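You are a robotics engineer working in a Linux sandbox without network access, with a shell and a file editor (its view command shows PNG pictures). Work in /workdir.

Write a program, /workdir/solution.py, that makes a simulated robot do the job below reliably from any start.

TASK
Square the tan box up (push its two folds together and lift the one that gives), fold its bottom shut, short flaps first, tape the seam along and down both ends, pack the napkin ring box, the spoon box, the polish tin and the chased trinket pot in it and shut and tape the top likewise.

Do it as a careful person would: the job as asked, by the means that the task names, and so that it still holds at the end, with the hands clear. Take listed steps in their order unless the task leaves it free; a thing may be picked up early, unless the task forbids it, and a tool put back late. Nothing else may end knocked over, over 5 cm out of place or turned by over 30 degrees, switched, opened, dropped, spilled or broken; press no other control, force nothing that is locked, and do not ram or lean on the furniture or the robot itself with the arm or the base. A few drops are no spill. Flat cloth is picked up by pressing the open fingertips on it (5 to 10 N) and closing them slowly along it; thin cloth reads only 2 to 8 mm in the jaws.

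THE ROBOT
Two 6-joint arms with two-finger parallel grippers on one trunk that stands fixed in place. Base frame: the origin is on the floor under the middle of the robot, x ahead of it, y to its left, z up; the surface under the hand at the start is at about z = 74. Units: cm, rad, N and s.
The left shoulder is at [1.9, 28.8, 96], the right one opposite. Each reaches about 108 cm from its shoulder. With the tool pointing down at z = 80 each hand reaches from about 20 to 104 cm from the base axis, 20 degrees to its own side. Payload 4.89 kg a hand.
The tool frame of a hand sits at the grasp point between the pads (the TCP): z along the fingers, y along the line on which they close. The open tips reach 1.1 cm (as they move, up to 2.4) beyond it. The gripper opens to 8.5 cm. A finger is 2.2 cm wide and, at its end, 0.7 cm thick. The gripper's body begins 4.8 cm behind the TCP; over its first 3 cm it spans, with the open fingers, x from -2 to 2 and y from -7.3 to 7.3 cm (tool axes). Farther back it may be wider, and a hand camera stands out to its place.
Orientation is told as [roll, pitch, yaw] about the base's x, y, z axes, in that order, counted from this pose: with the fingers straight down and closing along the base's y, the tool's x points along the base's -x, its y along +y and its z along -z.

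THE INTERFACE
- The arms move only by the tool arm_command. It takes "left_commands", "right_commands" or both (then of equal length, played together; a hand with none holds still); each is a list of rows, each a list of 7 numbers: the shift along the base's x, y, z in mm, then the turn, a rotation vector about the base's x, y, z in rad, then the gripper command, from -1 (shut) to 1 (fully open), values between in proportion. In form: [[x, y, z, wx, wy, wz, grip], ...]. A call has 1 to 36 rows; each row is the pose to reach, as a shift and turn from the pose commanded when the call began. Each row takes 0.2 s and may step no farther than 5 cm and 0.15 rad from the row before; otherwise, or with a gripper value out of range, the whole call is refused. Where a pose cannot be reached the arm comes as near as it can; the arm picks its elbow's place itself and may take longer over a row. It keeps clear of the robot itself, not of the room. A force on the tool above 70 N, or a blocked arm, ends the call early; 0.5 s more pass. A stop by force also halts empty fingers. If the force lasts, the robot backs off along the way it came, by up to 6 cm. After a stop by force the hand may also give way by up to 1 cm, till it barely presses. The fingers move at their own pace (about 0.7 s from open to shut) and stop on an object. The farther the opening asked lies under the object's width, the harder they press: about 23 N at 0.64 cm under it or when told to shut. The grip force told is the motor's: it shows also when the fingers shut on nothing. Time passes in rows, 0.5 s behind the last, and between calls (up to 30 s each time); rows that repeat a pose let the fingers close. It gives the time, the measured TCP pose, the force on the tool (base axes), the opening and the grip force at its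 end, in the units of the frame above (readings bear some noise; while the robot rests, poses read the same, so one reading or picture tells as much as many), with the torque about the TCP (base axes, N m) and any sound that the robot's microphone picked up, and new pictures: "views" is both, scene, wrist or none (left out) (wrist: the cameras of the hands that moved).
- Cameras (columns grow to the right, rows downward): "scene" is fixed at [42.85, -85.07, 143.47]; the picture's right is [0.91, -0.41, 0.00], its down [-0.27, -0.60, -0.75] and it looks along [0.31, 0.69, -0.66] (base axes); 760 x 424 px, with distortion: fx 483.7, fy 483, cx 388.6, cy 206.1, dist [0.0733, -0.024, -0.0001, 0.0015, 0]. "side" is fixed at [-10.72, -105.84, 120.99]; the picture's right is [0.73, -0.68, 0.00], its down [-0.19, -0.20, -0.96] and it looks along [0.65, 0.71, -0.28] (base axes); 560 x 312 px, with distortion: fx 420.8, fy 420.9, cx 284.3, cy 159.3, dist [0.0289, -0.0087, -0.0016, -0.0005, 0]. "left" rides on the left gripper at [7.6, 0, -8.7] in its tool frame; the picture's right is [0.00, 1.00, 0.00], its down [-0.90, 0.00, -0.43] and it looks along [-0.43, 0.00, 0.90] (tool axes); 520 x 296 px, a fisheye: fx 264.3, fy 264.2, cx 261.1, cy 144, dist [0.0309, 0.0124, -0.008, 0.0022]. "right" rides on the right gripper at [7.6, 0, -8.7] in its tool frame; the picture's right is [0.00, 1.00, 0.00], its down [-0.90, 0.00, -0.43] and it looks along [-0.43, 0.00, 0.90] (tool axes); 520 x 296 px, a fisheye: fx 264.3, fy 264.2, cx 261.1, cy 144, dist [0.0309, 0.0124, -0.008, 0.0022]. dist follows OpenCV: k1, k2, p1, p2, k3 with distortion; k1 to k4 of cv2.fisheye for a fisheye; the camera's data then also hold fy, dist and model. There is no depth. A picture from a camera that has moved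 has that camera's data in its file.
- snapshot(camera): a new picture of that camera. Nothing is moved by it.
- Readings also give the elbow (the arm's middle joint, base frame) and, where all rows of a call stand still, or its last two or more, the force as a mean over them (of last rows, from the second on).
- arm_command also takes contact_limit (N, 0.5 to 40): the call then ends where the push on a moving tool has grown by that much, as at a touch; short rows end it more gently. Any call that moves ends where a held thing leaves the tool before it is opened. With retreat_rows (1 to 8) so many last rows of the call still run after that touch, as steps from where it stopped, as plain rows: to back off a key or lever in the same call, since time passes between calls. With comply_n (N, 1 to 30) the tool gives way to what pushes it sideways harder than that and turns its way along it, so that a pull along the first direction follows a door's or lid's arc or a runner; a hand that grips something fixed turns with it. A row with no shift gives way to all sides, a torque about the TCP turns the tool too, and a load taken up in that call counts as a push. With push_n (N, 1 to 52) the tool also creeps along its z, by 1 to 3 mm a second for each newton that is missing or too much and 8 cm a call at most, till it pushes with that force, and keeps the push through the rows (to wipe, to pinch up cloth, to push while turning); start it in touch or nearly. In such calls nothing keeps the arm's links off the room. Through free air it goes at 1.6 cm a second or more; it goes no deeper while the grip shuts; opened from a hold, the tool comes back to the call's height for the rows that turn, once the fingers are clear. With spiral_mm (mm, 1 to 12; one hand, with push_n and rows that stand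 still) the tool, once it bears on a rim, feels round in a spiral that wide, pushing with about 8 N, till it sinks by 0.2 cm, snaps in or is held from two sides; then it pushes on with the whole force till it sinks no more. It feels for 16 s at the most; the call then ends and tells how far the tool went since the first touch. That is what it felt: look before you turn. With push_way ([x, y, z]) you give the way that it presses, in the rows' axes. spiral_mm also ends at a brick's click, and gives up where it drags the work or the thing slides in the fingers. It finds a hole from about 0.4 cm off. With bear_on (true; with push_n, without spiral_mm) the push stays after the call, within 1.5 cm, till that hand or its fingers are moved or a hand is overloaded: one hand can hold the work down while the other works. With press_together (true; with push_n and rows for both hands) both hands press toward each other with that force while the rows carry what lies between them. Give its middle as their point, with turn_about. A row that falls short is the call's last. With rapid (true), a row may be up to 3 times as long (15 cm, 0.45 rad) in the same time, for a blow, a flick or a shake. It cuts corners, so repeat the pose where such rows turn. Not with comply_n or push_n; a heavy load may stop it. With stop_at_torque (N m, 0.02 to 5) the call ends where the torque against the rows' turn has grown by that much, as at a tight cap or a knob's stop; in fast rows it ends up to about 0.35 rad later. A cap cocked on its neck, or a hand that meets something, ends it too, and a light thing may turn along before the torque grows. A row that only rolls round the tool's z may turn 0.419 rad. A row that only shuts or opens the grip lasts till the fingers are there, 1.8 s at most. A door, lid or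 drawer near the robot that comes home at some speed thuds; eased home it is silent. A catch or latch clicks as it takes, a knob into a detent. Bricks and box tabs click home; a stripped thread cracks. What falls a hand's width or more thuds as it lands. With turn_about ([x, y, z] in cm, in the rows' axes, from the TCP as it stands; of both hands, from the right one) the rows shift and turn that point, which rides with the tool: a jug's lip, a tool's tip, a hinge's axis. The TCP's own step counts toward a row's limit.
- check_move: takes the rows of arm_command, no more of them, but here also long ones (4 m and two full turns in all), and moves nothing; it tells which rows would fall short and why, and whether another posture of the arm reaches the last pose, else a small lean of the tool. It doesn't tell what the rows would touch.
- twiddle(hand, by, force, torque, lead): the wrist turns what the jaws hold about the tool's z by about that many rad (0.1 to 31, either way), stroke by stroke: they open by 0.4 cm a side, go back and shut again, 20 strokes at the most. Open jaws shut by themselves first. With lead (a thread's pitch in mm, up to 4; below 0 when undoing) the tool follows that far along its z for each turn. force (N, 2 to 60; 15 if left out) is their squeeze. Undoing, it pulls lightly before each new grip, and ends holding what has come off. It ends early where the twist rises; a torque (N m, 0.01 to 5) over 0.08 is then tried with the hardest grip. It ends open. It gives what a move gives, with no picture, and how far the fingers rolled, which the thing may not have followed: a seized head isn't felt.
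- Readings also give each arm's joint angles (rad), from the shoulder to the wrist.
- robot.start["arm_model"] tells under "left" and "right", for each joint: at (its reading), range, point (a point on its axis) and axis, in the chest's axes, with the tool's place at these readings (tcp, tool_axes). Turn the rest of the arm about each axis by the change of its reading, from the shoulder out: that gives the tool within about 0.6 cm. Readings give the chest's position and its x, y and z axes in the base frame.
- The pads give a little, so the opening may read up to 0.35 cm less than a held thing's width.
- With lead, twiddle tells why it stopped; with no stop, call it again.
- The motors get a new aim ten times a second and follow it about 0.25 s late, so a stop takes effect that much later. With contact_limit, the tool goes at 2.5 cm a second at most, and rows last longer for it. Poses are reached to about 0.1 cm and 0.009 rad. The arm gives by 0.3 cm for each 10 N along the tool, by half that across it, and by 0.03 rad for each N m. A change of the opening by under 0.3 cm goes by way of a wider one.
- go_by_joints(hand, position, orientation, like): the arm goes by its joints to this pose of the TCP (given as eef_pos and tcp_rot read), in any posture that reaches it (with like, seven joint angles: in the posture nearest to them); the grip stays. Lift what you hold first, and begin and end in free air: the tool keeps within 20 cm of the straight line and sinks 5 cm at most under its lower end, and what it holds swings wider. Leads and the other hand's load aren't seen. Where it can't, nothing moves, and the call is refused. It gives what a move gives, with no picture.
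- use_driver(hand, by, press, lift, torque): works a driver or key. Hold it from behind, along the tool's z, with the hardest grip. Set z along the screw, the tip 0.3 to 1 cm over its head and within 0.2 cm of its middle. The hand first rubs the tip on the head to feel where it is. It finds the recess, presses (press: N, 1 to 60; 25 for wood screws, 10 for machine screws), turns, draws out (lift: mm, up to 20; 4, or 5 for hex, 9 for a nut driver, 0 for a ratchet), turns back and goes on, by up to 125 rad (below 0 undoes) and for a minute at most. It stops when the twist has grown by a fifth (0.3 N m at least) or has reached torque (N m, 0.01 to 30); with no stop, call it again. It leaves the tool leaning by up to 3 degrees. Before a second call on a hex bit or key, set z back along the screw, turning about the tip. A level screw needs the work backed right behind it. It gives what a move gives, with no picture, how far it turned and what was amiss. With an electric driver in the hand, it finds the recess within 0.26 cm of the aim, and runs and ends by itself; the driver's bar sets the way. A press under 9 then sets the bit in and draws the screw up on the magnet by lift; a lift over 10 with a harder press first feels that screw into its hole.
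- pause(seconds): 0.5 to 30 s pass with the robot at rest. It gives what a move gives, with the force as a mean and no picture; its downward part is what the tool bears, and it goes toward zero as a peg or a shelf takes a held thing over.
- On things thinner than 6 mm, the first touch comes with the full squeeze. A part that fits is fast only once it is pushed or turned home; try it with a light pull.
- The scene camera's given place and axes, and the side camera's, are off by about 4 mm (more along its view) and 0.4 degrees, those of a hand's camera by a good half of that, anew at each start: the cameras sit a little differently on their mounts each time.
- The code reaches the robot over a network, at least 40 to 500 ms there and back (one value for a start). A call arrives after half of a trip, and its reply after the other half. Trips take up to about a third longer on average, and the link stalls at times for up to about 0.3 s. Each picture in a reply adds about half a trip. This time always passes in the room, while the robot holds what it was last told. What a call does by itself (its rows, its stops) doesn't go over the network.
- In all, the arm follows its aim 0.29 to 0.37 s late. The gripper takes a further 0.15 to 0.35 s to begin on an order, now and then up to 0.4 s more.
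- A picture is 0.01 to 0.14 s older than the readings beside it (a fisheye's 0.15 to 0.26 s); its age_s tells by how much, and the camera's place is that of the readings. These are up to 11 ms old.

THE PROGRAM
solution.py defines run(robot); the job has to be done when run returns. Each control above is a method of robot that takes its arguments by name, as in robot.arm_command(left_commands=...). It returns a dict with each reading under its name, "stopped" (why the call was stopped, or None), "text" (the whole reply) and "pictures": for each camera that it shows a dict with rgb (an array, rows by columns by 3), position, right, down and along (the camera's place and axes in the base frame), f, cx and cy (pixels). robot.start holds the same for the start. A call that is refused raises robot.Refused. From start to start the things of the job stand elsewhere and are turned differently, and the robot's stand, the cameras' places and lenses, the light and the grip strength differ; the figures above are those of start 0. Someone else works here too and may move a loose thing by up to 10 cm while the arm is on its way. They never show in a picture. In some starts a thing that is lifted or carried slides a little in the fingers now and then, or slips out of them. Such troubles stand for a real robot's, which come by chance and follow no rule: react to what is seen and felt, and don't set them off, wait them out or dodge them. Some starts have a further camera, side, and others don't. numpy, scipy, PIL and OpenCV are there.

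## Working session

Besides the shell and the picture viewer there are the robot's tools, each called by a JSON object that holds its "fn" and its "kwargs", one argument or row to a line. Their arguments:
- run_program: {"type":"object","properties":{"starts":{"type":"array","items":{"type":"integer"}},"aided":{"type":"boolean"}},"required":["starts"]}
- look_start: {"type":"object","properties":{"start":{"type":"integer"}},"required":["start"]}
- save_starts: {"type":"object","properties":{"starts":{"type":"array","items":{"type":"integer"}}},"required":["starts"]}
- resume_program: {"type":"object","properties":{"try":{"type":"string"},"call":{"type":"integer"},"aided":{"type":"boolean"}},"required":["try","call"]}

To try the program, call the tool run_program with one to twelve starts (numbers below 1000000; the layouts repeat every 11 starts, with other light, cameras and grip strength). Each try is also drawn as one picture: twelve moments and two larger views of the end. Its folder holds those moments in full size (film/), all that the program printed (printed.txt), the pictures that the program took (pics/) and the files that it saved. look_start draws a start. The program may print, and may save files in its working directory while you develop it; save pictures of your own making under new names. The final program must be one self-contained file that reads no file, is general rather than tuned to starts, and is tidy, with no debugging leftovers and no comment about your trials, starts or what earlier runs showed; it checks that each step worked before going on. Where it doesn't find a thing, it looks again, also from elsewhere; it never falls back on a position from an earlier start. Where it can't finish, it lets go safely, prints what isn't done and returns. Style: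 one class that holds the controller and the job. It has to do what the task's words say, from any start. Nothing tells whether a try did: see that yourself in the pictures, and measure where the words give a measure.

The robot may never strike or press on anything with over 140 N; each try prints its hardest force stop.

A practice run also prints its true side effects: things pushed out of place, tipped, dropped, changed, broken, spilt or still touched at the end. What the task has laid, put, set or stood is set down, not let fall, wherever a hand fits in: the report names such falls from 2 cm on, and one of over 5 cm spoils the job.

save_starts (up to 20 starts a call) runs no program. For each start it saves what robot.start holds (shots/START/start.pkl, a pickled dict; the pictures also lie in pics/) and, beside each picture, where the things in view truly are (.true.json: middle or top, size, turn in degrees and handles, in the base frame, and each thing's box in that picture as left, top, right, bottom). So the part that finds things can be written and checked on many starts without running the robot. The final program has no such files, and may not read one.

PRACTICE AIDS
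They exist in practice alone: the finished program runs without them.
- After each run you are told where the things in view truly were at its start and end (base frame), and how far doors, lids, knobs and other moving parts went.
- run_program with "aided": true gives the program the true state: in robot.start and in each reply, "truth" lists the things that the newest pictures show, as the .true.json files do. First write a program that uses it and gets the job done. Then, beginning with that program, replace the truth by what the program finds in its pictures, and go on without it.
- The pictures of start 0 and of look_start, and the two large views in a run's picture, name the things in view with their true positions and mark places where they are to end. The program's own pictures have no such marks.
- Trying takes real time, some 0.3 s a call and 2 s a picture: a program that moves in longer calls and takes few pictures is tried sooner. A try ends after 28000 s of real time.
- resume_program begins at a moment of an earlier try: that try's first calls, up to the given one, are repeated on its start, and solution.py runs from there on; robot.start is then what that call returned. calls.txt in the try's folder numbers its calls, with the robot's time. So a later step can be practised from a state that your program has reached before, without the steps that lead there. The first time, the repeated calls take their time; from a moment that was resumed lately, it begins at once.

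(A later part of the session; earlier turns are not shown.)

```bash
cd /workdir && sed -n 1,420p src/b_job.py
```

```text
class Packer:
    """Drives both arms through the job. A step that goes wrong raises RuntimeError and is tried again."""

    def __init__(self, robot):
        self.robot = robot
        self.reading = robot.start
        self.aim = {hand: self.measured(hand) for hand in SIDE}
        self.held = {}
        self.heard = ""
        self.wood = {}
        self.place = {}
        self.shape = {}
        self.table = np.ones(GRID.shape[:2], np.uint8)
        self.bench = None
        self.rim = None
        self.gun_home = None
        self.grip = GUN_GRIP
        self.item_grip = None
        self.packed = []
        self.lost = set()
        self.troubles = 0

    # Moving

    def measured(self, hand):
        axes = Rotation.from_euler("xyz", self.reading[hand + "_tcp_rot"]).as_matrix() @ DOWN
        return Pose(np.array(self.reading[hand + "_eef_pos"], float), axes, self.reading[hand + "_finger_gap"])

    def force(self, hand):
        return np.array(self.reading.get(hand + "_mean force", self.reading[hand + "_wrist_force"]), float)

    def settle(self, *hands):
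        """Takes the measured poses as the commanded ones."""
        for hand in hands:
            self.aim[hand] = self.measured(hand)._replace(gap=self.aim[hand].gap)

    def rows(self, ways, step, spin):
        """Cuts ways, each a pose for one or both hands, into rows of at most step cm and spin degrees."""
        now = {hand: self.aim[hand] for hand in SIDE if any(hand in way for way in ways)}
        rows = []
        for way in ways:
            goal = {**now, **way}
            sweeps = {hand: sweep(hand, now[hand], goal[hand]) for hand in now}
            count = max(max(np.linalg.norm(goal[hand].at - now[hand].at) / step, sweeps[hand][1] / spin) for hand in now)
            for part in np.linspace(0, 1, int(count) + 2)[1:]:
                rows.append({hand: sweeps[hand][0](part) for hand in now})
            now = goal
        return rows

    def command(self, hand, pose):
        aim = self.aim[hand]
        rotation = Rotation.from_matrix(pose.axes @ aim.axes.T).as_rotvec()
        return [float(value) for value in (*(pose.at - aim.at) * 10, *rotation, min(2 * pose.gap / OPEN - 1, 1))]

    def move(self, *ways, step=4.5, spin=8.0, hold=0, touch=None):
        """Takes the hands through the ways. With touch (N) it ends at a contact, and then returns True."""
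        rows = self.rows(ways, step, spin)
        rows += rows[-1:] * hold
        while rows:
            batch = rows[:36]
            call = {hand + "_commands": [self.command(hand, row[hand]) for row in batch] for hand in batch[0]}
            self.reading = self.robot.arm_command(**call, **({"contact_limit": touch} if touch else {}))
            self.aim.update(batch[-1])
            text, stopped = self.reading["text"], self.reading["stopped"]
            self.heard += " ".join(re.findall(r"heard:.*", text))
            if not stopped and "short by" not in text:
                rows = rows[len(batch):]
                continue
            self.settle(*SIDE)
            if not stopped:
                raise RuntimeError("a pose is out of reach")
            if "as much as was asked" in stopped:
                return True
            if "held thing left" not in stopped:
                raise RuntimeError("a hand ran into something")
            self.check_hold()
            rows = self.rows(rows[int(re.search(r"row (\d+)", stopped).group(1)) - 1:], step, spin)
        return False

    def check_hold(self):
        for hand, name in list(self.held.items()):
            if self.measured(hand).gap < 1.5:
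                self.lost.add(self.held.pop(hand))
                raise RuntimeError(f"the {name} slipped out of the fingers")

    def ceiling(self):
        """A height of the TCP at which the hands pass over everything that they work on."""
        return max(part[:, 2].max() for part in self.shape.get(BOX, [Z[None] * TABLE])) + 9

    def lifted(self, way):
        """The way, taken up to the ceiling."""
        return {hand: within_reach(hand, shifted(pose, Z * max(self.ceiling() - pose.at[2], 0))) for hand, pose in way.items()}

    def travel(self, way, **options):
        """Takes the hands up, across and down to a way."""
        self.move(self.lifted({hand: self.aim[hand] for hand in way}), self.lifted(way), way, **options)

    def press(self, way, force):
        """Lets the fingertips bear down with about that force from poses in which they just touch."""
        self.move(raised(way, -force * GIVE * 0.8), step=0.5, hold=3)
        self.bear(way, force)

    def bear(self, hands, force):
        for _ in range(5):
            missing = {hand: force - self.force(hand)[2] for hand in hands}
            if max(map(abs, missing.values())) < force / 4:
                return
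            self.move({hand: shifted(self.aim[hand], -Z * np.clip(missing[hand] * GIVE, -0.5, 0.6)) for hand in hands},
                      step=0.5, hold=3)
        if min(self.force(hand)[2] for hand in hands) < force / 3:
            raise RuntimeError("the fingers do not bear on the card")

    # Seeing

    def look(self, *hands):
        self.settle(*hands)
        return [self.view(hand) for hand in hands]

    def view(self, hand):
        picture = self.robot.snapshot(camera=hand)["pictures"][hand]
        rgb, valid = straightened(picture)
        log = np.log(rgb + 3)
        tint = np.dstack([log[..., 0] - log[..., 1], log[..., 2] - log[..., 1], log.mean(axis=2)])
        axes = np.column_stack([picture[key] for key in ("right", "down", "along")])
        view = View(np.array(picture["position"], float), axes, None, tint[..., 2], valid)
        if hand not in self.wood:
            spots = grid_at(0)[40:100:2, 70:250:2]
            seen = sample(view, tint, spots)[sample(view, valid, spots) > 0.99]
            self.wood[hand] = np.median(seen, axis=0)
            for _ in range(4):
                distance = np.linalg.norm((seen - self.wood[hand])[:, :2], axis=1)
                self.wood[hand] = np.median(seen[distance <= np.median(distance)], axis=0)
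        pose = self.measured(hand)
        fingers = outline(view, carried(hand_parts(pose.gap)[:6], pose), 5)
        return view._replace(colours=colour_classes(tint - self.wood[hand]), free=np.uint8(valid > fingers))

    def others(self, *names):
        return [part for name, parts in self.shape.items() if name not in {*names, *self.lost} for part in parts]

    def proofs(self, views, colour, *names):
        """The evidence for a colour, blanked where known things other than the named ones are."""
        return [(view, evidence(view, colour, self.others(*names))) for view in views]

    def note(self, name, place):
        place = self.place[name] = np.array(place, float)
        if name == BOX:
            self.shape[name] = box_shape(place, self.rim) if self.rim else tube_shape(place)
        elif name == GUN:
            self.shape[name] = lying_gun(gun_parts(), place)
        else:
            self.shape[name] = self.standing(leaflet_parts() if name == LEAFLET else item_parts(name), place)

    def inside(self, place):
        """Whether a place is in the box as it stands top up."""
        if self.rim != LOW_RIM:
            return False
        across, along, _ = (point(place) - point(self.place[BOX])) @ turn(Z, self.place[BOX][2])
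        return abs(across) < HALF_WIDE and abs(along) < HALF_LONG

    def standing(self, parts, place):
        return [part + Z * FLOOR * self.inside(place) for part in placed(parts, place)]

    def match(self, name, proofs, shape, guesses, steps, least=0.55):
        """Fits a thing to the evidence and notes its place if it stands out there."""
        place = fit(proofs, shape, guesses, steps)
        found = contrast(proofs, shape(place)) > least
        if found:
            self.note(name, place)
            self.lost.discard(name)
        return found

    def see_gun(self, views):
        """Finds the gun; after a fall it may rest on its roll."""
        hub = blob(self.proofs(views, "orange", GUN), 5, 6, 9)
        fallen = GUN in self.lost or (GUN in self.place and self.place[GUN][3])
        guesses = [[*(hub - lying_gun([GUN_ROLL], [0, 0, yaw, roll])[0][:2]), yaw, roll]
                   for yaw in range(-180, 180, 20) for roll in ((0, ON_ROLL) if fallen else (0,))]
        return self.match(GUN, self.proofs(views, "blue", GUN), partial(self.gun_face, views[0]), guesses, [1, 1, 5, 0])

    def gun_face(self, view, place):
        """The blue parts of the gun that face a camera."""
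        handle, hub, plate = lying_gun(gun_blue() + [GUN_ROLL], place)
        return [handle, hub] if (view.eye - hub[0]) @ (hub.mean(axis=0) - plate) > 0 else [handle]

    def see_leaflet(self, views):
        proofs = self.proofs(views, "paper", LEAFLET)
        places = [[x, y, 0] for x in range(100, 126, 4) for y in range(-50, 21, 10)]
        best = max(places, key=lambda place: contrast(proofs, placed(leaflet_foot(), place)))
        return self.match(LEAFLET, proofs, lambda place: placed(leaflet_foot(), place), [best], [1.5, 3, 4], 0.4)

    def see_flat_carton(self, views):
        """Finds the flat carton; the slots between its flaps lie nearer to the fold that stays down."""
        proofs = self.proofs(views, "card", BOX)
        middle = blob(proofs, 1, 13, 24)
        guesses = [[*(middle + (turn(Z, yaw) @ Y)[:2] * HALF_WIDE), yaw, FLAT] for yaw in range(-75, 90, 30)]
        if not self.match(BOX, proofs, tube_shape, guesses, [2, 2, 8, 0], 0.8):
            return False

        def slot_depth(place):
            spots = placed([block(np.r_[-12:-6:0.5, 6.5:12.5:0.5], np.arange(-5.5, -2.4, 0.1), (1.1,))], place)[0]
            profiles = [sample(view, view.light, spots.reshape(24, -1, 3)).mean(axis=0) for view in views]
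            return sum(np.median(profile) - profile.min() for profile in profiles)

        x, y, yaw, _ = self.place[BOX]
        turned = [x + 2 * HALF_WIDE * sin(yaw), y - 2 * HALF_WIDE * cos(yaw), yaw % 360 - 180, FLAT]
        self.note(BOX, max([x, y, (yaw + 180) % 360 - 180, FLAT], turned, key=slot_depth))
        return True

    def see_box(self, views):
        """Finds the opened carton again, lying or standing, within a hand's width of where it was."""
        proofs = self.proofs(views, "card", BOX, LEAFLET, *self.packed)
        proofs = [(view, proof * (outline(view, [part for name in self.packed for part in self.shape[name]], 3) == 0))
                  for view, proof in proofs]
        shape = (lambda place: box_shape(place, self.rim)) if self.rim else tube_shape
        known = self.place[BOX]
        rough = fit(proofs, shape, [known], [3, 3, 6] + [0] * (len(known) - 3))
        folds = [0 if fold > 70 else 5 for fold in known[4:]]
        skew = 8 if not self.rim else 3 if self.rim > LOW_RIM and known[6] < 70 else 0
        return self.match(BOX, proofs, shape, [rough], [0.6, 0.6, 2, skew] + folds, 0.75)

    def see_item(self, name, views, in_box=False):
        """Finds an item on the table or in the box."""
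        colour = "gleam" if name == POT and in_box else COLOUR[name]
        proofs = self.proofs(views, colour, name, *([] if colour == "metal" else [BOX]))
        if in_box:
            room = placed([block((-7.3, 7.3), (-10.9, 10.9), (FLOOR, 6 if name == POT else 9))], self.place[BOX])
            proofs = [(view, np.where(outline(view, room), proof, np.float32(-1))) for view, proof in proofs]
        length, _, height = SIZE[name]
        spot = blob(proofs, 0.75 * height, length / 2 - 0.4, length / 2 + 1.5, self.table)
        guesses = [[*spot, yaw] for yaw in ([0] if name in ROUND else [0, 45, 90, 135])]
        return self.match(name, proofs, partial(self.standing, item_face(name)), guesses,
                          [1, 1, 0 if name in ROUND else 12], 0.35 if in_box else 0.55)

    def search(self, name, see, ways):
        """Looks from each of the ways in turn until see finds the thing."""
        for way in ways:
            self.travel(way, hold=2)
            if see(self.look(*way)):
                return
        raise RuntimeError(f"the {name} is not to be seen")

    def overviews(self, *hands):
        """Ways from which the hands see their halves of the table."""
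        eyes = {LEFT: [(42, 16, 125), (50, 34, 120), (36, -2, 128)], RIGHT: [(42, -42, 125), (50, -58, 120), (36, -46, 128)]}
        return [{hand: lookout(eyes[hand][index], 0, 18) for hand in hands} for index in range(3)]

    def box_views(self):
        """Ways from which both hands see the box obliquely."""
        middle = point(self.place[BOX], 48)
        return [{hand: lookout(middle - turn(Z, -side * yaw) @ X * distance, -side * yaw, pitch)
                 for hand, side in SIDE.items()} for yaw, distance, pitch in ((55, 33, 26), (40, 38, 29), (70, 30, 22))]

    def find_box(self):
        self.search(BOX, self.see_box, self.box_views())

    def find_gun(self):
        self.search(GUN, self.see_gun, self.overviews(RIGHT))

    def look_into_box(self, name):
        """Whether the left hand sees an item in the box from above. The pot is whatever gleams beside the others."""
        self.travel({LEFT: lookout(point(self.in_box(0, 7), 38), self.place[BOX][2] - 90, -7)}, hold=2)
        views = self.look(LEFT)
        return {item: self.see_item(item, views, True) for item in sorted([name, *self.packed], key=POT.__eq__)}[name]

    def find_item(self, name):
        if self.rim != LOW_RIM or not self.look_into_box(name):
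            ways = self.overviews(LEFT) + [{LEFT: lookout((86, 28, 112), -90, 0)}] + self.overviews(RIGHT)
            self.search(name, partial(self.see_item, name), ways)

    def survey(self):
        """Finds the things and the bare table, and picks the place to work at."""
        for way in self.overviews(LEFT, RIGHT):
            self.travel(way, hold=2)
            views = self.look(LEFT, RIGHT)
            if GUN not in self.place:
                self.see_gun(views[1:])
            if BOX not in self.place:
                self.see_flat_carton(views)
            if LEAFLET not in self.place:
                self.see_leaflet(views)
            for name in SIZE:
                if name not in self.place:
                    self.see_item(name, views[:1])
            missing = [name for name in (GUN, BOX, *SIZE) if name not in self.place]
            if not missing:
                break
        else:
            raise RuntimeError(f"the {missing[0]} is not to be seen")
        wood = [np.maximum(view.colours["wood"], outline(view, self.others(BOX), 3)) * view.free for view in views]
        bare = np.max([sample(view, np.maximum(seen, view.colours["card"] * view.free), grid_at(0))
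                       for view, seen in zip(views, wood)], axis=0)
        self.table = np.uint8(cv2.medianBlur(np.uint8(bare * 255), 9) > 127)
        edge = np.median(GRID[self.table[:, 70:250].argmax(axis=0), 0, 0])
        self.gun_home = self.place[GUN]
        beside_gun = max(part[:, 1].max() for part in self.shape[GUN]) + 31
        self.bench = np.array([max(73.0, edge + 13), max(-7.0, beside_gun), 0.0])

    # Handling the items

    def grip_pose(self, name, place, yaw, pitch, roll, shift=0.0):
        """The pose for taking an item, shifted along it, with the fingers a little apart from it."""
        _, width, height = SIZE[name]
        axes = facing(place[2] + yaw, pitch, roll)
        base = self.standing([X * shift], place)[0]
        foot = max(height - 2.3, 0.7) if name != POT else 0.8
        pose = touching(axes, width, base + Z * foot)
        contact = base + Z * (foot + min(height, 3.2 if name == POT else height)) / 2
        pad = pose.at + axes[:, 2] * (contact - pose.at)[2] / axes[2, 2]
        return shifted(pose, contact - pad, width + (1.3 if self.inside(place) else 2))

    def approach(self, place, pose):
        """The poses that lead to one at an item's place: along the fingers, or upright down the middle of the box."""
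        if not self.inside(place):
            return [shifted(pose, -pose.axes[:, 2] * APPROACH * part) for part in (1, 0.6, 0.3, 0)]
        across, along, _ = turn(Z, self.place[BOX][2]).T
        upright = turn(along, np.degrees(np.arctan2(pose.axes[:, 2] @ across, -pose.axes[2, 2]))) @ pose.axes
        middle = Pose(pose.at - across * ((pose.at - point(self.place[BOX])) @ across), upright, pose.gap)
        return [shifted(middle, Z * PLUNGE), shifted(middle, Z * 5.5), shifted(pose, Z * 3.5), pose]

    def obstacles(self, name):
        """The solids around an item; for one in the box, its walls and open flaps are taken as thick."""
        if not self.inside(self.place[name]):
            return faces(self.others(name))
        walls = [block((HALF_WIDE, 30), (-30, 30), (0, LOW_RIM + FLAP)), block((-30, 30), (HALF_LONG, 30), (0, LOW_RIM + FLAP))]
        return faces(self.others(name, BOX) + placed(walls + [wall * (-1, -1, 1) for wall in walls], self.place[BOX]))

    def follow(self, poses, shut=False, **options):
        """Takes the left hand through some poses."""
        return self.move(*({LEFT: pose._replace(gap=0) if shut else pose} for pose in poses), **options)

    def choose_grip(self, name, place, solids, packing):
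        """The best (yaw, pitch, roll, shift) for an item, or None. To go into the box the hand needs a certain pitch."""
        yaws = range(0, 360, 15) if name in ROUND else (0, 180)
        if packing:
            grips, rooms = product(yaws, [PACKING_PITCH[name]], [0], [0]), [1.0]
        elif self.inside(place):
            lengthwise = [yaw for yaw in yaws if abs(sin(place[2] + yaw - self.place[BOX][2])) > 0.8]
            shifts = [0] if name in ROUND else (0, -2, 2, -3.5, 3.5)
            grips, rooms = product(lengthwise, range(-24, 33, 8), range(-24, 25, 4), shifts), [0.4, 0.0, -0.3]
        else:
            pitches = range(-45, 46, 15) if name in ROUND else range(-50, 41, 5)
            grips, rooms = product(yaws, pitches, (0, -8, 8, -15, 15), [0]), [1.0, 0.2]

        def cost(grip):
            joints = arm_joints(LEFT, paths[grip][-1])
            return np.inf if joints is None else np.abs([*grip[1:], joints[5]]) @ (1, 4, 5, 4)

        paths = {grip: self.approach(place, self.grip_pose(name, place, *grip)) for grip in grips}
        return next((grip for least, grip in product(rooms, sorted(paths, key=cost))
                     if has_room(LEFT, paths[grip], solids, least)), None)

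    def choose_slide(self, name):
        """A pose of the shut fingertips on top of an item, and a shift that takes it toward free room."""
        place, solids = self.place[name], self.obstacles(name)
        length, width, height = SIZE[name]
        if self.inside(place):
            goal, steps, rooms = self.place[BOX][:2], (2, 3.5, 5), (0.1, -0.4)
            leans = product(self.place[BOX][2] + np.array([-90, 90]), (0, -15, 15, 30), range(-24, 25, 4))
        else:
            goal, steps, rooms = np.array([78, 26]), (4, 8), (0.1,)
            leans = product(range(-180, 180, 30), (0, -10, 10, -25, 25, -50, 50), [0])
        rim = skin(item_parts(name), 2.0)
        shifts = [turn(Z, yaw) @ X * step for yaw in range(0, 360, 15) for step in steps]
        shifts = [shift for shift in shifts if clearance(self.standing([rim], place + shift)[0], solids) > 0.1]
        shifts.sort(key=lambda shift: np.linalg.norm((place + shift)[:2] - goal))
        spine = self.standing([block(np.array([0, -0.45, 0.45]) * (length - width), [0], [height])], place)[0]
        leans = sorted(leans, key=lambda lean: np.hypot(*lean[1:]))
        for least, shift, lead, spot, lean in product(rooms, shifts[:12:2], (-0.15, 0.1, 0.3),
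                                                      spine[:1 if name in ROUND else 3], leans):
            start = touching(facing(*lean), 0, spot + unit(shift) * lead * width)
            if has_room(LEFT, self.approach(place, shifted(start, shift)) + self.approach(place, start), solids, least):
                return start, shift
        raise RuntimeError(f"there is no way to take the {name}")

    def slide(self, name):
        """Slides an item that cannot be gripped, under the shut fingertips."""
        place = self.place[name]
        start, shift = self.choose_slide(name)
        entry, *path = self.approach(place, start)
        self.travel({LEFT: entry}, hold=1)
        self.follow([*path[:-1], shifted(start, Z), shifted(start, -Z * 0.8)], step=0.4, spin=3, touch=4)
        if self.aim[LEFT].at[2] < start.at[2] + 6:
            self.bear([LEFT], 6)
            self.follow([shifted(self.aim[LEFT], shift)], step=0.4, touch=15)
            self.note(name, place + shift)
        self.withdraw(place)
        self.find_item(name)

    def withdraw(self, place):
        """Takes the left hand away from an item's place."""
        self.follow(self.approach(place, shifted(self.aim[LEFT], Z * 0.4))[::-1], step=1, spin=5)

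    def pick(self, name, packing):
        """Takes an item with the left hand, after a last look from close by. False if it lies badly for packing."""
        seen_afar = None
        for _ in range(7):
            place = self.place[name]
            grip = self.choose_grip(name, place, self.obstacles(name), packing)
            if packing and (grip is None or self.inside(place)):
                return False
            if grip is None:
                self.slide(name)
                continue
            path = self.approach(place, self.grip_pose(name, place, *grip))
            self.travel({LEFT: path[0]}, hold=2)
            if not self.see_item(name, self.look(LEFT), self.inside(place)) and place is not seen_afar:
                self.find_item(name)
                seen_afar = self.place[name]
                continue
            self.place[name][2] = place[2] + (self.place[name][2] - place[2] + 90) % 180 - 90
            pose = self.grip_pose(name, self.place[name], *grip)
            if np.linalg.norm(pose.at - path[-1].at) > 1.8 or abs(self.place[name][2] - place[2]) > 10:
                continue
            if not self.inside(place):
                path = self.approach(place, pose)
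                self.follow(path[1:2])
            if self.follow(path[1:], step=0.5, spin=3, touch=6):
                self.follow([shifted(self.aim[LEFT], Z * 0.3)])
```

```bash
cd /workdir && sed -n 420,730p src/b_job.py
```

```text
                self.follow([shifted(self.aim[LEFT], Z * 0.3)])
            pose = self.aim[LEFT]
            if pose.at[2] < path[-1].at[2] + (4 if self.inside(place) else 1):
                self.follow([pose._replace(gap=0)], hold=2)
                if 2 < self.measured(LEFT).gap < SIZE[name][1] + 0.6:
                    self.held[LEFT], self.item_grip = name, grip
                    self.follow(path[2::-1] if self.inside(place) else [shifted(pose, Z * 2)], shut=True, step=1, spin=5)
                    return True
                self.follow([pose], hold=1)
            self.withdraw(place)
        raise RuntimeError(f"the fingers miss the {name}")

    def set_down(self, pose):
        """Lowers the item in the left hand until it stands, about at a pose, and lets go of it."""
        self.check_hold()
        self.move({LEFT: shifted(pose, -Z * 1.0, 0)}, step=0.25, touch=3)
        del self.held[LEFT]
        self.move({LEFT: self.aim[LEFT]._replace(gap=self.measured(LEFT).gap + 1.0)}, hold=2)

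    def drag_path(self):
        """Places of the flat carton on its way to the bench, turning when that keeps it clearest."""
        start = self.place[BOX]
        ends = [place[:2] - (turn(Z, place[2]) @ Y)[:2] * HALF_WIDE for place in (start, self.bench)]

        def path(lag):
            places = []
            for part in np.linspace(0, 1, 13):
                yaw = start[2] * (1 - part ** lag)
                middle = ends[0] + (ends[1] - ends[0]) * part
                places.append([*(middle + (turn(Z, yaw) @ Y)[:2] * HALF_WIDE), yaw, FLAT])
            return places

        solids = faces(self.others(BOX, *SIZE))
        rim = skin([block((-HALF_TUBE, HALF_TUBE), (-26, 11), (0.2, 0.8))], 1.5)
        return max(map(path, (1, 2, 4, 0.6)),
                   key=lambda places: min(2, clearance(np.vstack([placed([rim], p)[0] for p in places[1:]]), solids)))

    def work_zone(self):
        """The solids that the items have to keep out of, and those that will be in the way of packing."""
        zone = placed([block((-15, 15), (-30, 18), (0, 5))], self.bench)
        if not self.rim:
            zone += [np.vstack(tube_shape(place)) for place in self.drag_path()]
        return faces(zone), faces(placed([block((-9, 9), (-12.5, 12.5), (0, LOW_RIM + FLAP))], self.bench))

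    def lies_well(self, name, place, zone, box):
        """Whether an item at a place is out of the way and can be taken from there into the box."""
        points = placed([skin(item_parts(name), 2.0)], place)[0]
        return (clearance(points * (1, 1, 0) + Z * (TABLE + 0.5), zone) > 1.5
                and self.choose_grip(name, place, box + faces(self.others(name, BOX)), True) is not None)

    def parking_places(self, name, zone, box):
        """Free places for an item, the best first."""
        free = self.table.copy()
        for part in self.others(name):
            cv2.fillConvexPoly(free, cv2.convexHull(np.int32((part[:, 1::-1] - GRID[0, 0, ::-1]) / CELL)), 0)
        room = cv2.distanceTransform(free, cv2.DIST_L2, 5) * CELL
        length, width, _ = SIZE[name]
        now = self.place[name]
        choices = []
        for x, y, yaw in product(range(62, 94, 2), range(12, 48, 2), [0] if name in ROUND else range(-90, 91, 30)):
            place = np.array([x, y, now[2] + yaw])
            spine = placed([np.outer(np.linspace(-0.5, 0.5, 5), X * (length - width))], place)[0]
            around = room[tuple(np.int32((spine[:, :2] - GRID[0, 0]) / CELL).T)].min() - width / 2
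            if around > 2:
                choices.append((np.hypot(*(place - now)[:2]) + abs(yaw) / 15 - 8 * min(around, 4.5), tuple(place)))
        return (np.array(place) for _, place in sorted(choices)
                if self.lies_well(name, np.array(place), zone, box)
                and self.lies_well(name, place + np.array([0.8, -0.8, 0]), zone, box))

    def put_aside(self):
        """Sets the item in the left hand down where it is out of the way and within easy reach."""
        name = self.held[LEFT]
        solids = faces(self.others(name))
        places = (place for place in self.parking_places(name, *self.work_zone())
                  if has_room(LEFT, self.approach(place, self.grip_pose(name, place, *self.item_grip)), solids, 0.8))
        place = next(places, self.place[name])
        pose = self.grip_pose(name, place, *self.item_grip)
        self.travel({LEFT: shifted(pose, Z * 3, 0)}, step=2.5, hold=1)
        self.set_down(pose)
        self.note(name, place)
        self.withdraw(place)

    def park(self, name):
        self.pick(name, False)
        self.put_aside()

    def clear_bench(self):
        """Parks the items that lie in the carton's way, the leftmost first."""
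        zone, box = self.work_zone()
        for _ in range(2 * len(SIZE)):
            astray = [name for name in SIZE if not self.lies_well(name, self.place[name], zone, box)]
            if not astray:
                return
            self.park(max(astray, key=lambda name: self.place[name][1]))
        raise RuntimeError("there is no room for the items")

    # Squaring the carton up

    def find_flat_carton(self):
        self.search(BOX, self.see_flat_carton, self.overviews(LEFT, RIGHT))

    def draw_carton_in(self):
        """Slides the flat carton to the bench under two fingertips, its folds to the left and right."""
        for _ in range(5):
            self.find_flat_carton()
            off = self.place[BOX][:3] - self.bench
            if np.hypot(*off[:2]) < 1.5 and abs(off[2]) < 4:
                return
            self.clear_bench()
            places = [place for place in self.drag_path() if abs(place[2] - off[2]) < 75]
            ways = [{} for _ in places]
            for hand, side in SIDE.items():
                spot = turn(Z, np.clip(off[2], -35, 35) - off[2]) @ Y * side * 10.5 - Y * HALF_WIDE + Z * 1.1
                for pitch in range(20, 61, 5):
                    axes = facing(-side * 45, pitch) @ turn(Z, -side * 90)
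                    poses = [touching(axes, 0, placed([spot], place)[0]) for place in places]
                    if reaches(hand, shifted(poses[0], Z * 8), *poses):
                        break
                for way, pose in zip(ways, poses):
                    way[hand] = pose
            self.travel(raised(ways[0], 1.5))
            self.press(ways[0], 10)
            sunk = {hand: self.aim[hand].at - ways[0][hand].at for hand in SIDE}
            self.move(*({hand: shifted(way[hand], sunk[hand]) for hand in SIDE} for way in ways), step=1.2)
            self.move(raised(self.aim, 3), step=1)
        raise RuntimeError("the carton does not slide into place")

    def wall_pusher(self, angle, squeeze=0.0):
        """The right hand's pose against the rising end wall when that stands at an angle."""
        if angle <= 90:
            tip = Y * (-10.9 - 15 * cos(angle)) + Z * (0.1 + 15 * sin(angle) - min(1.5, angle / 11.5))
        else:
            tip = Y * (-11.3 - 13.4 * cos(angle)) + Z * (0.3 + 13.4 * sin(angle))
        place = self.place[BOX]
        return Pose(placed([tip + Y * (squeeze - 1.1) + Z * tip_reach(6)], place)[0], facing(place[2] + 90), 6)

    def fold_stop(self, lean):
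        """The left hand's pose against the fold that stays on the table."""
        place = self.place[BOX]
        axes = facing(place[2] - 90, lean)
        corner = placed([Y * 11.05 + Z * (0.1 + 2.2 * sin(lean))], place)[0]
        return Pose(corner - axes @ (-1.1, 0, tip_reach(6)), axes, 6)

    def open_carton(self):
        """Pushes the two folds together and lifts the one that gives."""
        for squeeze in (2.6, 3.2, 3.8):
            wide = {LEFT: shifted(self.fold_stop(0), Y * 1.3), RIGHT: self.wall_pusher(0, -1.3)}
            self.travel(raised(wide, 2.5), hold=1)
            self.settle(*SIDE)
            if self.move(wide, step=0.4, touch=8) and max(self.aim[hand].at[2] - wide[hand].at[2] for hand in SIDE) > 0.4:
                self.draw_carton_in()
                continue
            self.move({LEFT: self.fold_stop(0), RIGHT: self.wall_pusher(0)}, step=0.4)
            self.move({RIGHT: self.wall_pusher(4, squeeze)}, step=0.15, hold=3)
            angles = (5, 6, 7, 9, 12, 15, 20, 30, 40, 50, 60, 70, 83)
            self.move(*({LEFT: self.fold_stop(np.clip((angle - 40) / 2, 0, 22)),
                         RIGHT: self.wall_pusher(angle, squeeze * min(1, 5.5 / angle))} for angle in angles), step=0.6)
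            self.move(*({RIGHT: self.wall_pusher(angle)} for angle in (70, 55, 40, 25)), step=1.2)
            self.move({hand: shifted(self.aim[hand], Y * side + Z * 3) for hand, side in SIDE.items()})
            self.note(BOX, [*self.place[BOX][:3], 40])
            self.find_box()
            if self.place[BOX][3] > 25:
                return
            self.draw_carton_in()
        raise RuntimeError("the carton stays flat")

    def square_carton(self):
        """Pins the carton by a flap and bends it past square, so that it springs back to square."""
        for _ in range(3):
            place = self.place[BOX]
            pin = touching(facing(place[2], 42), 0, placed([X * (1.8 - HALF_TUBE) - Y * 2 + Z * CARD], place)[0])
            outside = shifted(pin, Z * 2 - X * 4)
            first = max(place[3] - 15, 10)
            self.travel({LEFT: outside, RIGHT: self.wall_pusher(first, -1)})
            self.move({LEFT: shifted(pin, Z * 1.0)}, step=1.5)
            self.press({LEFT: pin}, 25)
            self.move(*({RIGHT: self.wall_pusher(angle)} for angle in np.linspace(first, 138, 20)), step=0.8, hold=25)
            self.move(*({RIGHT: self.wall_pusher(angle)} for angle in np.linspace(130, 65, 12)), step=1.5)
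            self.move({LEFT: shifted(pin, Z * 1.5)}, {LEFT: outside}, step=1.2)
            self.note(BOX, [*place[:3], 85])
            self.find_box()
            if self.place[BOX][3] > 78:
                return
        raise RuntimeError("the carton does not stay square")

    # Turning the box

    def clamp(self, middle, yaw, pitches, half=11.0):
        """The way in which the open fingertips of both hands bear on the box's end walls."""
        way = {}
        for (hand, side), pitch in zip(SIDE.items(), pitches):
            axes = turn(Z, yaw) @ turn(Y, -pitch) @ facing(-90 * side, 30)
            way[hand] = Pose(middle + turn(Z, yaw) @ Y * side * half - axes @ (-1.1, 0, tip_reach(6)), axes, 6)
        return way

    def carry_box(self, stations):
        """Clamps the box at the first of some (middle, yaw, pitches), carries it through them and lets go."""
        middle, yaw, pitches = stations[0]
        self.travel(self.clamp(middle + Z * 7, yaw, pitches, 18))
        self.move(self.clamp(middle, yaw, pitches, 13), step=1.8)
        self.move(self.clamp(middle, yaw, pitches), step=0.4, hold=3)
        squeeze = (self.force(LEFT) - self.force(RIGHT)) @ turn(Z, yaw) @ Y / 2
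        if not 3 < squeeze < 35:
            self.move(self.clamp(middle, yaw, pitches, 14), step=1)
            raise RuntimeError("the hands do not get hold of the box")
        self.move(*(self.clamp(*station) for station in stations[1:-1]), step=1.5, spin=5)
        self.move(self.clamp(*stations[-1]), step=0.4, hold=1)
        middle, yaw, pitches = stations[-1]
        self.move(self.clamp(middle, yaw, pitches, 12.5), step=0.5)
        self.move(self.clamp(middle + Z * 5, yaw, np.clip(pitches, 0, 40), 17), step=2)

    def tip_box(self, before, after):
        """Turns the box a quarter away from the robot. Before and after give its height below its middle."""
        place = self.place[BOX]
        start, end = point(place, before), point(self.bench, after)
        if not self.rim:
            start -= turn(Z, place[2]) @ Y * HALF_WIDE * cos(place[3])
        stations = [(start, place[2], (58, 58)), (start + Z * 1.5, place[2], (58, 58))]
        for angle in range(0, 91, 10):
            height = 1.5 + before * cos(angle) + after * sin(angle)
            stations.append((point(self.bench, height), 0, (58 - angle, 58 - angle)))
        self.carry_box(stations + [(end, 0, (-32, -32))])

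    def stand_bottom_up(self):
        self.tip_box(HALF_WIDE + CARD / 2, HALF_TUBE)
        self.rim = HIGH_RIM
        self.note(BOX, [*self.bench, 0, 0, 0, 0, 0])
        self.find_box()

    def lay_on_side(self):
        self.tip_box(HALF_TUBE, HALF_WIDE + CARD / 2)
        self.rim = None
        self.note(BOX, [*self.bench, 90])

    def stand_top_up(self):
        self.tip_box(HALF_WIDE + CARD / 2, LOW_RIM / 2)
        self.rim = LOW_RIM
        self.note(BOX, [*self.bench, 0, 0, 0, 0, 0])
        self.find_box()

    def swivel_box(self, offset):
        """Sets the standing box down at an offset (x, y, yaw) from the bench."""
        place, height = self.place[BOX], max(self.rim - WALL / 2, 7.5)
        places = np.linspace(place[:3], self.bench + offset, 7)
        self.carry_box([(point(each, height + lift), each[2], (0, 30))
                        for each, lift in [(places[0], 0), *product(places, [0.8]), (places[-1], 0)]])
        self.note(BOX, [*places[-1], *place[3:]])
        self.find_box()

    # Folding

    def flap_pusher(self, axes, out, hinge, fold, radius):
        """The pose with shut fingertips on the outside of a flap that is folded in by an angle."""
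        normal = out * cos(fold) + Z * sin(fold)
        return touching(axes, 0, hinge + radius * (Z * cos(fold) - out * sin(fold)) + 0.2 * normal, normal)

    def fold_flaps(self, out, offset, height, lean, last):
        """Folds two facing flaps in and lets the creases set; out points to the left hand's flap. False if they jam."""
        middle = point(self.place[BOX], height)

        def way(fold, radius=None):
            radius = radius or np.interp(fold, [0, 90, 135], [5.3, 5.0, 4.5])
            pitch = np.interp(fold, [100, 170], [lean, 0])
            return {hand: self.flap_pusher(facing(-90 * side, pitch), out * side, middle + out * side * offset, fold, radius)
                    for hand, side in SIDE.items()}

        self.travel(way(-25, 11))
        self.move(way(-35, 6.5), step=1.5)
        if self.move(*map(way, range(-20, 61, 10)), step=0.5, touch=16):
            self.move(way(-10), way(-10, 11), step=1.8)
            return False
        self.move(*map(way, np.linspace(60, last, 10)), step=0.7, hold=35)
        felt = min(np.linalg.norm(self.force(hand)) for hand in SIDE)
        self.move(*map(way, np.linspace(last, 30, 8)), way(20, 11), step=1.8)
        if felt < 1.5:
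            raise RuntimeError("a flap was missed")
        return True

    def fold_short_flaps(self, further=0):
        """Bends the short flaps far in, so that they spring back to about level."""
        place = self.place[BOX]
        last = further + (154 if self.rim == HIGH_RIM else 150)
        if not self.fold_flaps(turn(Z, place[2]) @ Y, HALF_LONG, self.rim - 0.45, 20, last):
            raise RuntimeError("the short flaps jam")
        self.note(BOX, [*place[:4], 88, 88, *place[6:]])
        self.find_box()

    def fold_long_flaps(self):
        """Creases the long flaps; they spring back half way and are held down again for the tape."""
        for further in (6, 12, None):
            place = self.place[BOX]
            if self.fold_flaps(turn(Z, place[2]) @ X, HALF_WIDE, self.rim - 0.05, 30, 92):
                break
            if further is None:
                raise RuntimeError("the long flaps jam on the short ones")
            self.find_box()
            self.fold_short_flaps(further)
        self.note(BOX, [*place[:6], 53, 53])
        self.find_box()
        if min(self.place[BOX][6:]) < 35:
            raise RuntimeError("a long flap still stands up")

    # Taping

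    def gun_pose(self, origin, axes):
        """The right hand's pose that puts the gun at an origin with some axes."""
        return Pose(origin + axes @ (self.grip[0], *GUN_GRIP[1:3]), axes @ facing(180, -self.grip[3]), 0)

    def upright_gun(self, roller, lean=0.0):
        """The pose with the gun's roller at a point and its handle above it, leaning along the seam."""
        along = turn(Z, self.place[BOX][2]) @ Y
```

```bash
cd /workdir && sed -n 730,1030p src/b_job.py; cat src/c_dev.py
```

```text
        along = turn(Z, self.place[BOX][2]) @ Y
        ahead, up = -Z * cos(lean) - along * sin(lean), Z * sin(lean) - along * cos(lean)
        axes = np.column_stack([ahead, up, np.cross(ahead, up)])
        return self.gun_pose(roller - axes @ GUN_ROLLER, axes)

    def gun_above(self, pose, height):
        """The pose, raised or lowered so that the gun is at a height over the table."""
        return shifted(pose, Z * (TABLE + height - np.vstack(held_gun(gun_parts(), pose, self.grip))[:, 2].min()))

    def see_grip(self, steps):
        """Measures where and at what pitch the right hand holds the gun; False if it has slid far."""
        shape = partial(held_gun, gun_blue(), self.measured(RIGHT))
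        proofs = [(view, evidence(view, "blue")) for view in self.look(RIGHT)]
        grip = fit(proofs, shape, [self.grip - (slid, 0, 0, 0) for slid in (0, 3, 6)], steps)
        if contrast(proofs, shape(grip)) < 0.6:
            return False
        self.grip = grip
        return np.all(abs(grip - GUN_GRIP) < (2, 1, 1, 20))

    def take_gun(self):
        """Takes the gun by its handle, after a last look from close by."""
        def handle():
            place = self.place[GUN]
            spot = lying_gun([GUN_GRIP[:3]], place)[0]
            poses = [Pose(spot, facing(place[2] + 180 + skew, -GUN_GRIP[3]), 4.5) for skew in (0, 4, -4, 8, -8, 12, -12)]
            return next((pose for pose in poses if reaches(RIGHT, pose, shifted(pose, Z * 10))), poses[0])

        for _ in range(4):
            planned = handle()
            self.travel({RIGHT: shifted(planned, Z * 10, 7)}, hold=2)
            if not self.see_gun(self.look(RIGHT)):
                self.find_gun()
                continue
            pose = handle()
            if np.linalg.norm(pose.at - planned.at) > 2:
                continue
            self.move({RIGHT: shifted(pose, Z * 4.5)})
            if self.move({RIGHT: pose}, step=0.5, touch=6):
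                continue
            self.move({RIGHT: pose._replace(gap=0)}, hold=3)
            self.grip = GUN_GRIP
            if 1.7 < self.measured(RIGHT).gap < 2.8 and self.see_grip([0.3, 0.2, 0.3, 0]):
                self.held[RIGHT] = GUN
                return
            self.move({RIGHT: pose}, hold=1)
        raise RuntimeError("the fingers miss the tape gun")

    def carry_gun(self, goal):
        """Takes the gun to a pose, close above the table, and turns it over well clear of the box."""
        now = self.aim[RIGHT]
        aside = self.upright_gun(point(self.bench - Y * 38))
        ways = [{RIGHT: self.gun_above(now, 5)}]
        for start, end in ((now, aside), (aside, goal)):
            between, angle = sweep(RIGHT, start, end)
            count = int(max(angle / 7.5, np.linalg.norm((end.at - start.at)[:2]) / 3)) + 2
            ways += [{RIGHT: self.gun_above(between(part), 5)} for part in np.linspace(0, 1, count)[1:]]
        self.move(*ways, step=3.5, hold=2)
        self.check_hold()

    def put_gun_back(self):
        if self.aim[RIGHT].at[2] > TABLE + 18:
            height = np.vstack(self.shape[BOX])[:, 2].max() - TABLE + 4
            past = self.upright_gun(point(self.in_box(0, -HALF_LONG - 6)))
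            self.move(*({RIGHT: self.gun_above(pose, height)} for pose in (self.aim[RIGHT], past)), step=3.5)
        pose = self.gun_pose(point(self.gun_home, GUN_HEIGHT), turn(Z, self.gun_home[2]))
        self.carry_gun(pose)
        self.move({RIGHT: shifted(pose, Z * 1.5)}, step=2)
        self.move({RIGHT: pose}, step=0.4, touch=8)
        del self.held[RIGHT]
        self.note(GUN, self.gun_home)
        self.move({RIGHT: self.aim[RIGHT]._replace(gap=5)}, hold=2)
        self.move({RIGHT: shifted(self.aim[RIGHT], Z * 10)}, step=2.5, hold=2)

    def return_gun(self):
        """Lays the gun back where it was found, and anew if it has slid in the fingers on the way."""
        for _ in range(3):
            if RIGHT not in self.held:
                self.take_gun()
            self.put_gun_back()
            if not self.see_gun(self.look(RIGHT)):
                self.find_gun()
            off = self.place[GUN] - self.gun_home
            if np.hypot(*off[:2]) < 2.5 and cos(off[2]) > cos(10):
                return
        raise RuntimeError("the tape gun is not back in its place")

    def lay_tape(self):
        """Runs the gun up one end, along the seam and down the other, while the left hand holds the flaps shut."""
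        place = self.place[BOX]
        top, along = point(place, self.rim + 0.05), turn(Z, place[2]) @ Y
        near, far = top - along * HALF_LONG, top + along * HALF_LONG
        start, end = near - Z * TAPE_TAIL, far - Z * TAPE_TAIL
        offset = np.zeros(3)

        def roller(spot, slope, lean, force):
            """The way that presses the roller on a spot; the slope is -90 on the first end, 0 on top, then 90."""
            normal, lever = Z * cos(slope) + along * sin(slope), spot - self.upright_gun(spot, lean).at
            give = GIVE * normal + GUN_TWIST * np.cross(np.cross(lever, normal), lever)
            return {RIGHT: self.upright_gun(spot + offset + normal * ROLLER_RADIUS - force * give, lean)}

        def roll(*stations):
            """Rolls through (spot, slope, lean) stations, and corrects the offset by the force that is felt."""
            for spot, slope, lean in stations:
                normal, force = Z * cos(slope) + along * sin(slope), {0: 8.5, 90: 6}.get(abs(slope), 5)
                for _ in range(6):
                    self.move(roller(spot, slope, lean, force), step=0.6, hold=2)
                    self.check_hold()
                    felt = np.linalg.norm(self.force(RIGHT) - weight)
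                    if felt > 2:
                        break
                    offset[:] -= normal * 0.25
                if not 2 < felt < 24:
                    raise RuntimeError("the roller does not run on the box")
                error = (self.aim[RIGHT].at - roller(spot, slope, lean, felt)[RIGHT].at) @ normal
                offset[:] += normal * np.clip(0.7 * error, 0 if slope % 90 else -0.3, 0.4)

        straddle = touching(facing(place[2] - 90, 45), 6.5, top + along * 7)
        self.travel({LEFT: shifted(straddle, Z * 7)})
        self.move({LEFT: straddle}, step=0.8)
        self.press({LEFT: straddle}, 25)
        self.take_gun()
        self.bear([LEFT], 25)
        self.carry_gun(self.upright_gun(start - along * 4))
        self.move({RIGHT: self.upright_gun(start - along * 2)}, step=2, hold=3)
        weight = self.force(RIGHT)
        if not self.see_grip([0.4, 0.2, 0, 3]) or weight[2] > -2:
            raise RuntimeError("the tape gun has slid in the fingers")
        roll(*((near - Z * down, -90, 0) for down in (TAPE_TAIL, TAPE_TAIL, 3, 0.6)))
        roll(*((near + along * run, slope, 0) for run, slope in ((0.15, -65), (0.35, -40), (0.65, -20), (1.2, 0))))
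        roll((top - along * 8.5, 0, 3), (top - along * 6, 0, 8), (top - along * 3, 0, 15))
        beside = touching(facing(place[2] - 156, 50), 0, top + turn(Z, place[2]) @ X * 5.8)
        self.move({LEFT: shifted(straddle, Z * 0.2, OPEN)}, {LEFT: shifted(straddle, Z * 5, OPEN)}, step=1)
        self.move({LEFT: shifted(beside, Z * 5 + along * 3)}, {LEFT: shifted(beside, Z)})
        self.press({LEFT: beside}, 25)
        roll(*((top + along * run, 0, 15 + (run + 3) * 3.2) for run in (-3, 0, 3.5, 7, 10.3)))
        self.move(*(roller(far + (along * 0.5 - Z * 0.3) * sin(slope), slope, 60 + slope / 18, force)
                    for slope, force in ((20, 4), (40, 2), (60, 1), (80, 1))),
                  roller(far + along * 0.4 - Z * 1.2, 90, 65, 1), step=0.4)
        roll(*((far - Z * down, 90, 65) for down in (1.7, 3.3, TAPE_TAIL)))
        self.heard = ""
        for lean in (55, 46, 40, 36, 32, 28):
            if "snap" not in self.heard:
                roll((end, 90, lean))
        self.note(BOX, [*place[:3], 0, 90, 90, 90, 90])
        self.move({RIGHT: shifted(self.aim[RIGHT], along * 2.5)}, {RIGHT: self.upright_gun(far + along * 2.5 + Z * 3, 10)},
                  step=1.5)
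        self.move({LEFT: shifted(beside, Z * 3)}, step=1)

    def check_tape(self):
        """Looks at the seam and at both ends of the box."""
        place = self.place[BOX]
        way = {LEFT: lookout(point(self.in_box(0, 30), 42), place[2] - 90, 16),
               RIGHT: lookout(point(self.in_box(-19, -27), 42), place[2] + 55, 18)}
        self.travel(way, hold=2)
        views = self.look(*way)
        tails = [block([0], [side * (HALF_LONG + CARD / 2)], self.rim - np.arange(0.5, 4, 0.5)) for side in (1, -1)]
        seam = block([0], np.arange(-10, 11), [self.rim + CARD / 2])
        seen = [[sample(view, view.colours["orange"], line) for line in placed([seam, tail], place)]
                for view, tail in zip(views, tails)]
        if np.maximum(seen[0][0], seen[1][0]).mean() < 0.85 or min(tail.mean() for _, tail in seen) < 0.6:
            raise RuntimeError("the tape does not cover the seam and both ends")

    def tape(self):
        self.lay_tape()
        self.attempt(self.return_gun)
        self.find_box()
        self.check_tape()

    # Packing

    def in_box(self, across, along, yaw=0.0):
        """The place at an offset from the middle of the box."""
        place = self.place[BOX]
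        return np.array([*placed([X * across + Y * along], place)[0][:2], place[2] + yaw])

    def berth(self, name):
        """The hand's poses over the box's middle line and, leaning, with an item's edge on its place in the box."""
        across, along, yaw = BERTH[name]
        middle, upright = (self.grip_pose(name, self.in_box(row, along, yaw), 0, PACKING_PITCH[name], 0)._replace(gap=0)
                           for row in (0, across))
        lean = turn(turn(Z, self.place[BOX][2]) @ Y, -15 if across > 0 else 21)
        edge = point(self.in_box(across - np.sign(across) * SIZE[name][1] / 2, along), FLOOR)
        return middle, Pose(edge + lean @ (upright.at - edge), lean @ upright.axes, 0)

    def pack(self, name):
        """The hand is nearly as wide as the box, so it leans to set an item down beside a wall."""
        for _ in range(3):
            if self.pick(name, True):
                break
            self.park(name)
        else:
            raise RuntimeError(f"there is no room to take the {name}")
        middle, pose = self.berth(name)
        self.travel({LEFT: shifted(middle, Z * PLUNGE)}, step=3.5, hold=1)
        self.check_hold()
        self.settle(LEFT)
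        if self.move({LEFT: shifted(middle, Z * 5)}, {LEFT: shifted(pose, Z * 3.5)}, step=0.5, spin=3, touch=10):
            raise RuntimeError(f"the {name} does not go into the box")
        self.set_down(pose)
        self.note(name, self.in_box(*BERTH[name]))
        gap = self.aim[LEFT].gap
        self.move({LEFT: shifted(self.aim[LEFT], Z * 3.5)}, {LEFT: shifted(middle, Z * 7, gap)}, step=0.5, spin=3)
        self.move({LEFT: shifted(middle, Z * PLUNGE, 0)}, step=1.5)
        self.find_item(name)
        if not self.inside(self.place[name]):
            raise RuntimeError(f"the {name} is not in the box")
        self.packed.append(name)
        self.find_box()

    # The job

    def steps(self):
        closing = [("fold the short flaps of the {}", self.fold_short_flaps),
                   ("turn the box for taping the {}", partial(self.swivel_box, TAPING_PLACE)),
                   ("fold the long flaps of the {}", self.fold_long_flaps),
                   ("tape the {}", self.tape)]
        return [("find the things", self.survey),
                ("make room", self.clear_bench),
                ("draw the carton in", self.draw_carton_in),
                ("open the carton", self.open_carton),
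                ("square the carton up", self.square_carton),
                ("stand it bottom up", self.stand_bottom_up),
                *((text.format("bottom"), step) for text, step in closing),
                ("turn the box back", partial(self.swivel_box, 0)),
                ("lay the box on its side", self.lay_on_side),
                ("stand it top up", self.stand_top_up),
                *((f"pack the {name}", partial(self.pack, name)) for name in BERTH),
                *((text.format("top"), step) for text, step in closing)]

    def back_off(self):
        """Takes the hands off the work, puts down what they hold and takes them up and out of the way."""
        self.settle(*SIDE)
        self.check_hold()
        if RIGHT in self.held:
            self.put_gun_back()
        for hand in SIDE:
            pose = self.aim[hand]
            if pose.at[2] < self.ceiling():
                away = Z if self.inside(pose.at) else -pose.axes[:, 2]
                self.move({hand: shifted(pose, away * 4)}, step=1)
        if LEFT in self.held:
            self.put_aside()
        self.travel(self.overviews(LEFT, RIGHT)[0], step=2.5)

    def take_stock(self):
        """Finds the box again, and whatever has slipped out of the fingers."""
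        if self.bench is None:
            return
        if self.rim or self.place[BOX][3] > FLAT:
            self.find_box()
        for name in sorted(self.lost):
            if name == GUN:
                self.find_gun()
            else:
                self.find_item(name)

    def attempt(self, step):
        for tries in range(5):
            try:
                if tries:
                    self.back_off()
                    self.take_stock()
                return step()
            except (RuntimeError, self.robot.Refused) as trouble:
                self.troubles += 1
                if tries == 4 or self.troubles > 12:
                    raise
                print(f"Trying again, because {trouble}.")

    def give_up(self):
        """Lets go safely, as far as the arms can."""
        for _ in range(3):
            try:
                return self.back_off()
            except (RuntimeError, self.robot.Refused) as trouble:
                print(f"While letting go: {trouble}.")

    def run(self):
        steps = self.steps()
        while steps:
            try:
                self.attempt(steps[0][1])
            except (RuntimeError, self.robot.Refused) as trouble:
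                self.give_up()
                print(f"Stopped, because {trouble}. Not done: {', '.join(text for text, _ in steps)}.")
                return
            steps.pop(0)
        print("The box is packed, and taped at the bottom and the top.")


def run(robot):
    Packer(robot).run()


# ---- dev ----
import os, sys, pickle, time, traceback, inspect
np.set_printoptions(precision=2, suppress=True, linewidth=250)
def log(*a):
    with open('log.txt', 'a') as f: print(*a, file=f)
def where():
    return '/'.join(f.function for f in inspect.stack(0)[::-1] if f.function not in ('run','attempt','<module>','<lambda>','<listcomp>','move','view','where','look','go','_run_code','_run_module_as_main','search','match','note','call'))
class Spy:
    def __init__(s, robot): s.r=robot; s.start=robot.start; s.Refused=robot.Refused; s.n=CALL0; s.T={}
    def __getattr__(s, name):
        def call(**k):
            s.last=getattr(s.r,name)(**k); s.n+=1; return s.last
        return call
class Dev(Packer):
    def __init__(s, robot):
        super().__init__(Spy(robot)); s.pics={}
    def move(s,*w,**k):
        try: return super().move(*w,**k)
        finally:
            r=s.reading; hs=[h for h in SIDE if any(h in x for x in w)]
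            log(f"{s.robot.n} [{r['time']:.0f}] {where()}",*[f"{h[0]} {s.measured(h).at.round(1)} F{s.force(h).round(0).astype(int)} g{r[h+'_finger_gap']:.1f}" for h in hs],*[l[:150] for l in r['text'].split('\n')[1:] if not l.startswith(('left_','right_','chest','left joints','right joints','hardest press'))])
    def view(s,h):
        v=super().view(h); r=s.robot.last; n=f'v{s.robot.n:03d}_{h}'
        s.robot.T={t['name']:t for t in r.get('truth') or []}
        pickle.dump(dict(r=r,where=where(),pose=tuple(s.measured(h)),wood=s.wood[h],place=dict(s.place),rim=s.rim,packed=list(s.packed)),open(n+'.pkl','wb'))
        s.pics=dict(list(s.pics.items())[-2:])
        s.pics[id(v.free)]=(n,np.uint8(straightened(r['pictures'][h])[0][...,::-1]).copy(),v); cv2.imwrite(n+'.png',s.pics[id(v.free)][1])
        return v
    def draw(s,proofs,parts,ok=True):
        for v,_ in proofs:
            n,im,_=s.pics[id(v.free)]; cv2.drawContours(im,cv2.findContours(outline(v,parts),cv2.RETR_LIST,cv2.CHAIN_APPROX_NONE)[0],-1,(0,255,255) if ok else (0,0,255),1); cv2.imwrite(n+'.png',im)
    def match(s,name,proofs,shape,guesses,steps,least=.55):
        p=fit(proofs,shape,guesses,steps); c=contrast(proofs,shape(p)); s.draw(proofs,shape(p),c>least)
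        T=s.robot.T; t=T.get('blue '+name if name==GUN else name); tr=''
        if t and name!=BOX: tr=f"TRUE {(t['handles'][0] if name==GUN else t['centre'])} {t['yaw']} {t['tilt']}"
        if name==BOX and T:
            W={k.split()[2] if k!=BOX else 'front':np.array(v['centre']) for k,v in T.items() if k==BOX or k.endswith('wall')}
            mid=[(W[a]+W[b])/2 for a,b in(('front','back'),('left','right')) if a in W and b in W]
            tr=f"TRUE {mid[0] if mid and s.rim else W.get('front',W)} {t and t['yaw']+90} "+' '.join(k[8:].replace(' flap','').replace(' bottom','B').replace(' top','T').replace(' wall','W')+'=%g'%v['now'] for k,v in sorted(T.items()) if 'now' in v and abs(v['now'])>.5 and 'back wall' not in k)
        log(f'   SEE {name} {p} c={c:.2f}',tr)
        if c>least: s.note(name,p)
        return c>least
    def see_grip(s,g):
        ok=super().see_grip(g); g=s.grip; pose=s.measured(RIGHT); axes=pose.axes@facing(180,-g[3]).T; v=list(s.pics.values())[-1][2]
        s.draw([(v,0)],[(q-g[:3])@axes.T+pose.at for q in gun_blue()]); t=s.robot.T.get('blue tape gun')
        log('   GRIP',g,*([axes.T@(np.array(x)-pose.at)+(g[0],0,.4) for x in (t['handles'][0],t['centre'])] if t else []),ok); return ok
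    def steps(s):
        def go(i,text,f):
            st={k:v for k,v in s.__dict__.items() if k not in('robot','reading','pics')}; st['aim']={h:tuple(p) for h,p in s.aim.items()}
            if not os.path.exists(f'state{i}.pkl'): pickle.dump((s.robot.n,st),open(f'state{i}.pkl','wb'))
            log(f'=== step {i} {text} (call {s.robot.n}) {time.strftime("%H:%M:%S")}')
            try: f()
            except RuntimeError as e: log('!!! TROUBLE',e); raise
        S=super().steps()
        return [(t,partial(go,i,t,f if i<STOP else lambda:0)) for i,(t,f) in enumerate(S)][FIRST:STOP+1]
def run(robot):
    global CALL0
    CALL0=0
    if STATE: CALL0,st=pickle.load(open(STATE,'rb'))
    d=Dev(robot)
    if STATE: d.__dict__.update(st); d.aim={h:Pose(*p) for h,p in d.aim.items()}; d.gun_home=d.place[GUN] if d.gun_home is None else d.gun_home
    if LOST:
        d.aim={h:d.measured(h) for h in SIDE}; d.lost={LOST}; d.robot.n=CALL; d.back_off(); d.take_stock()
    d.run()
```

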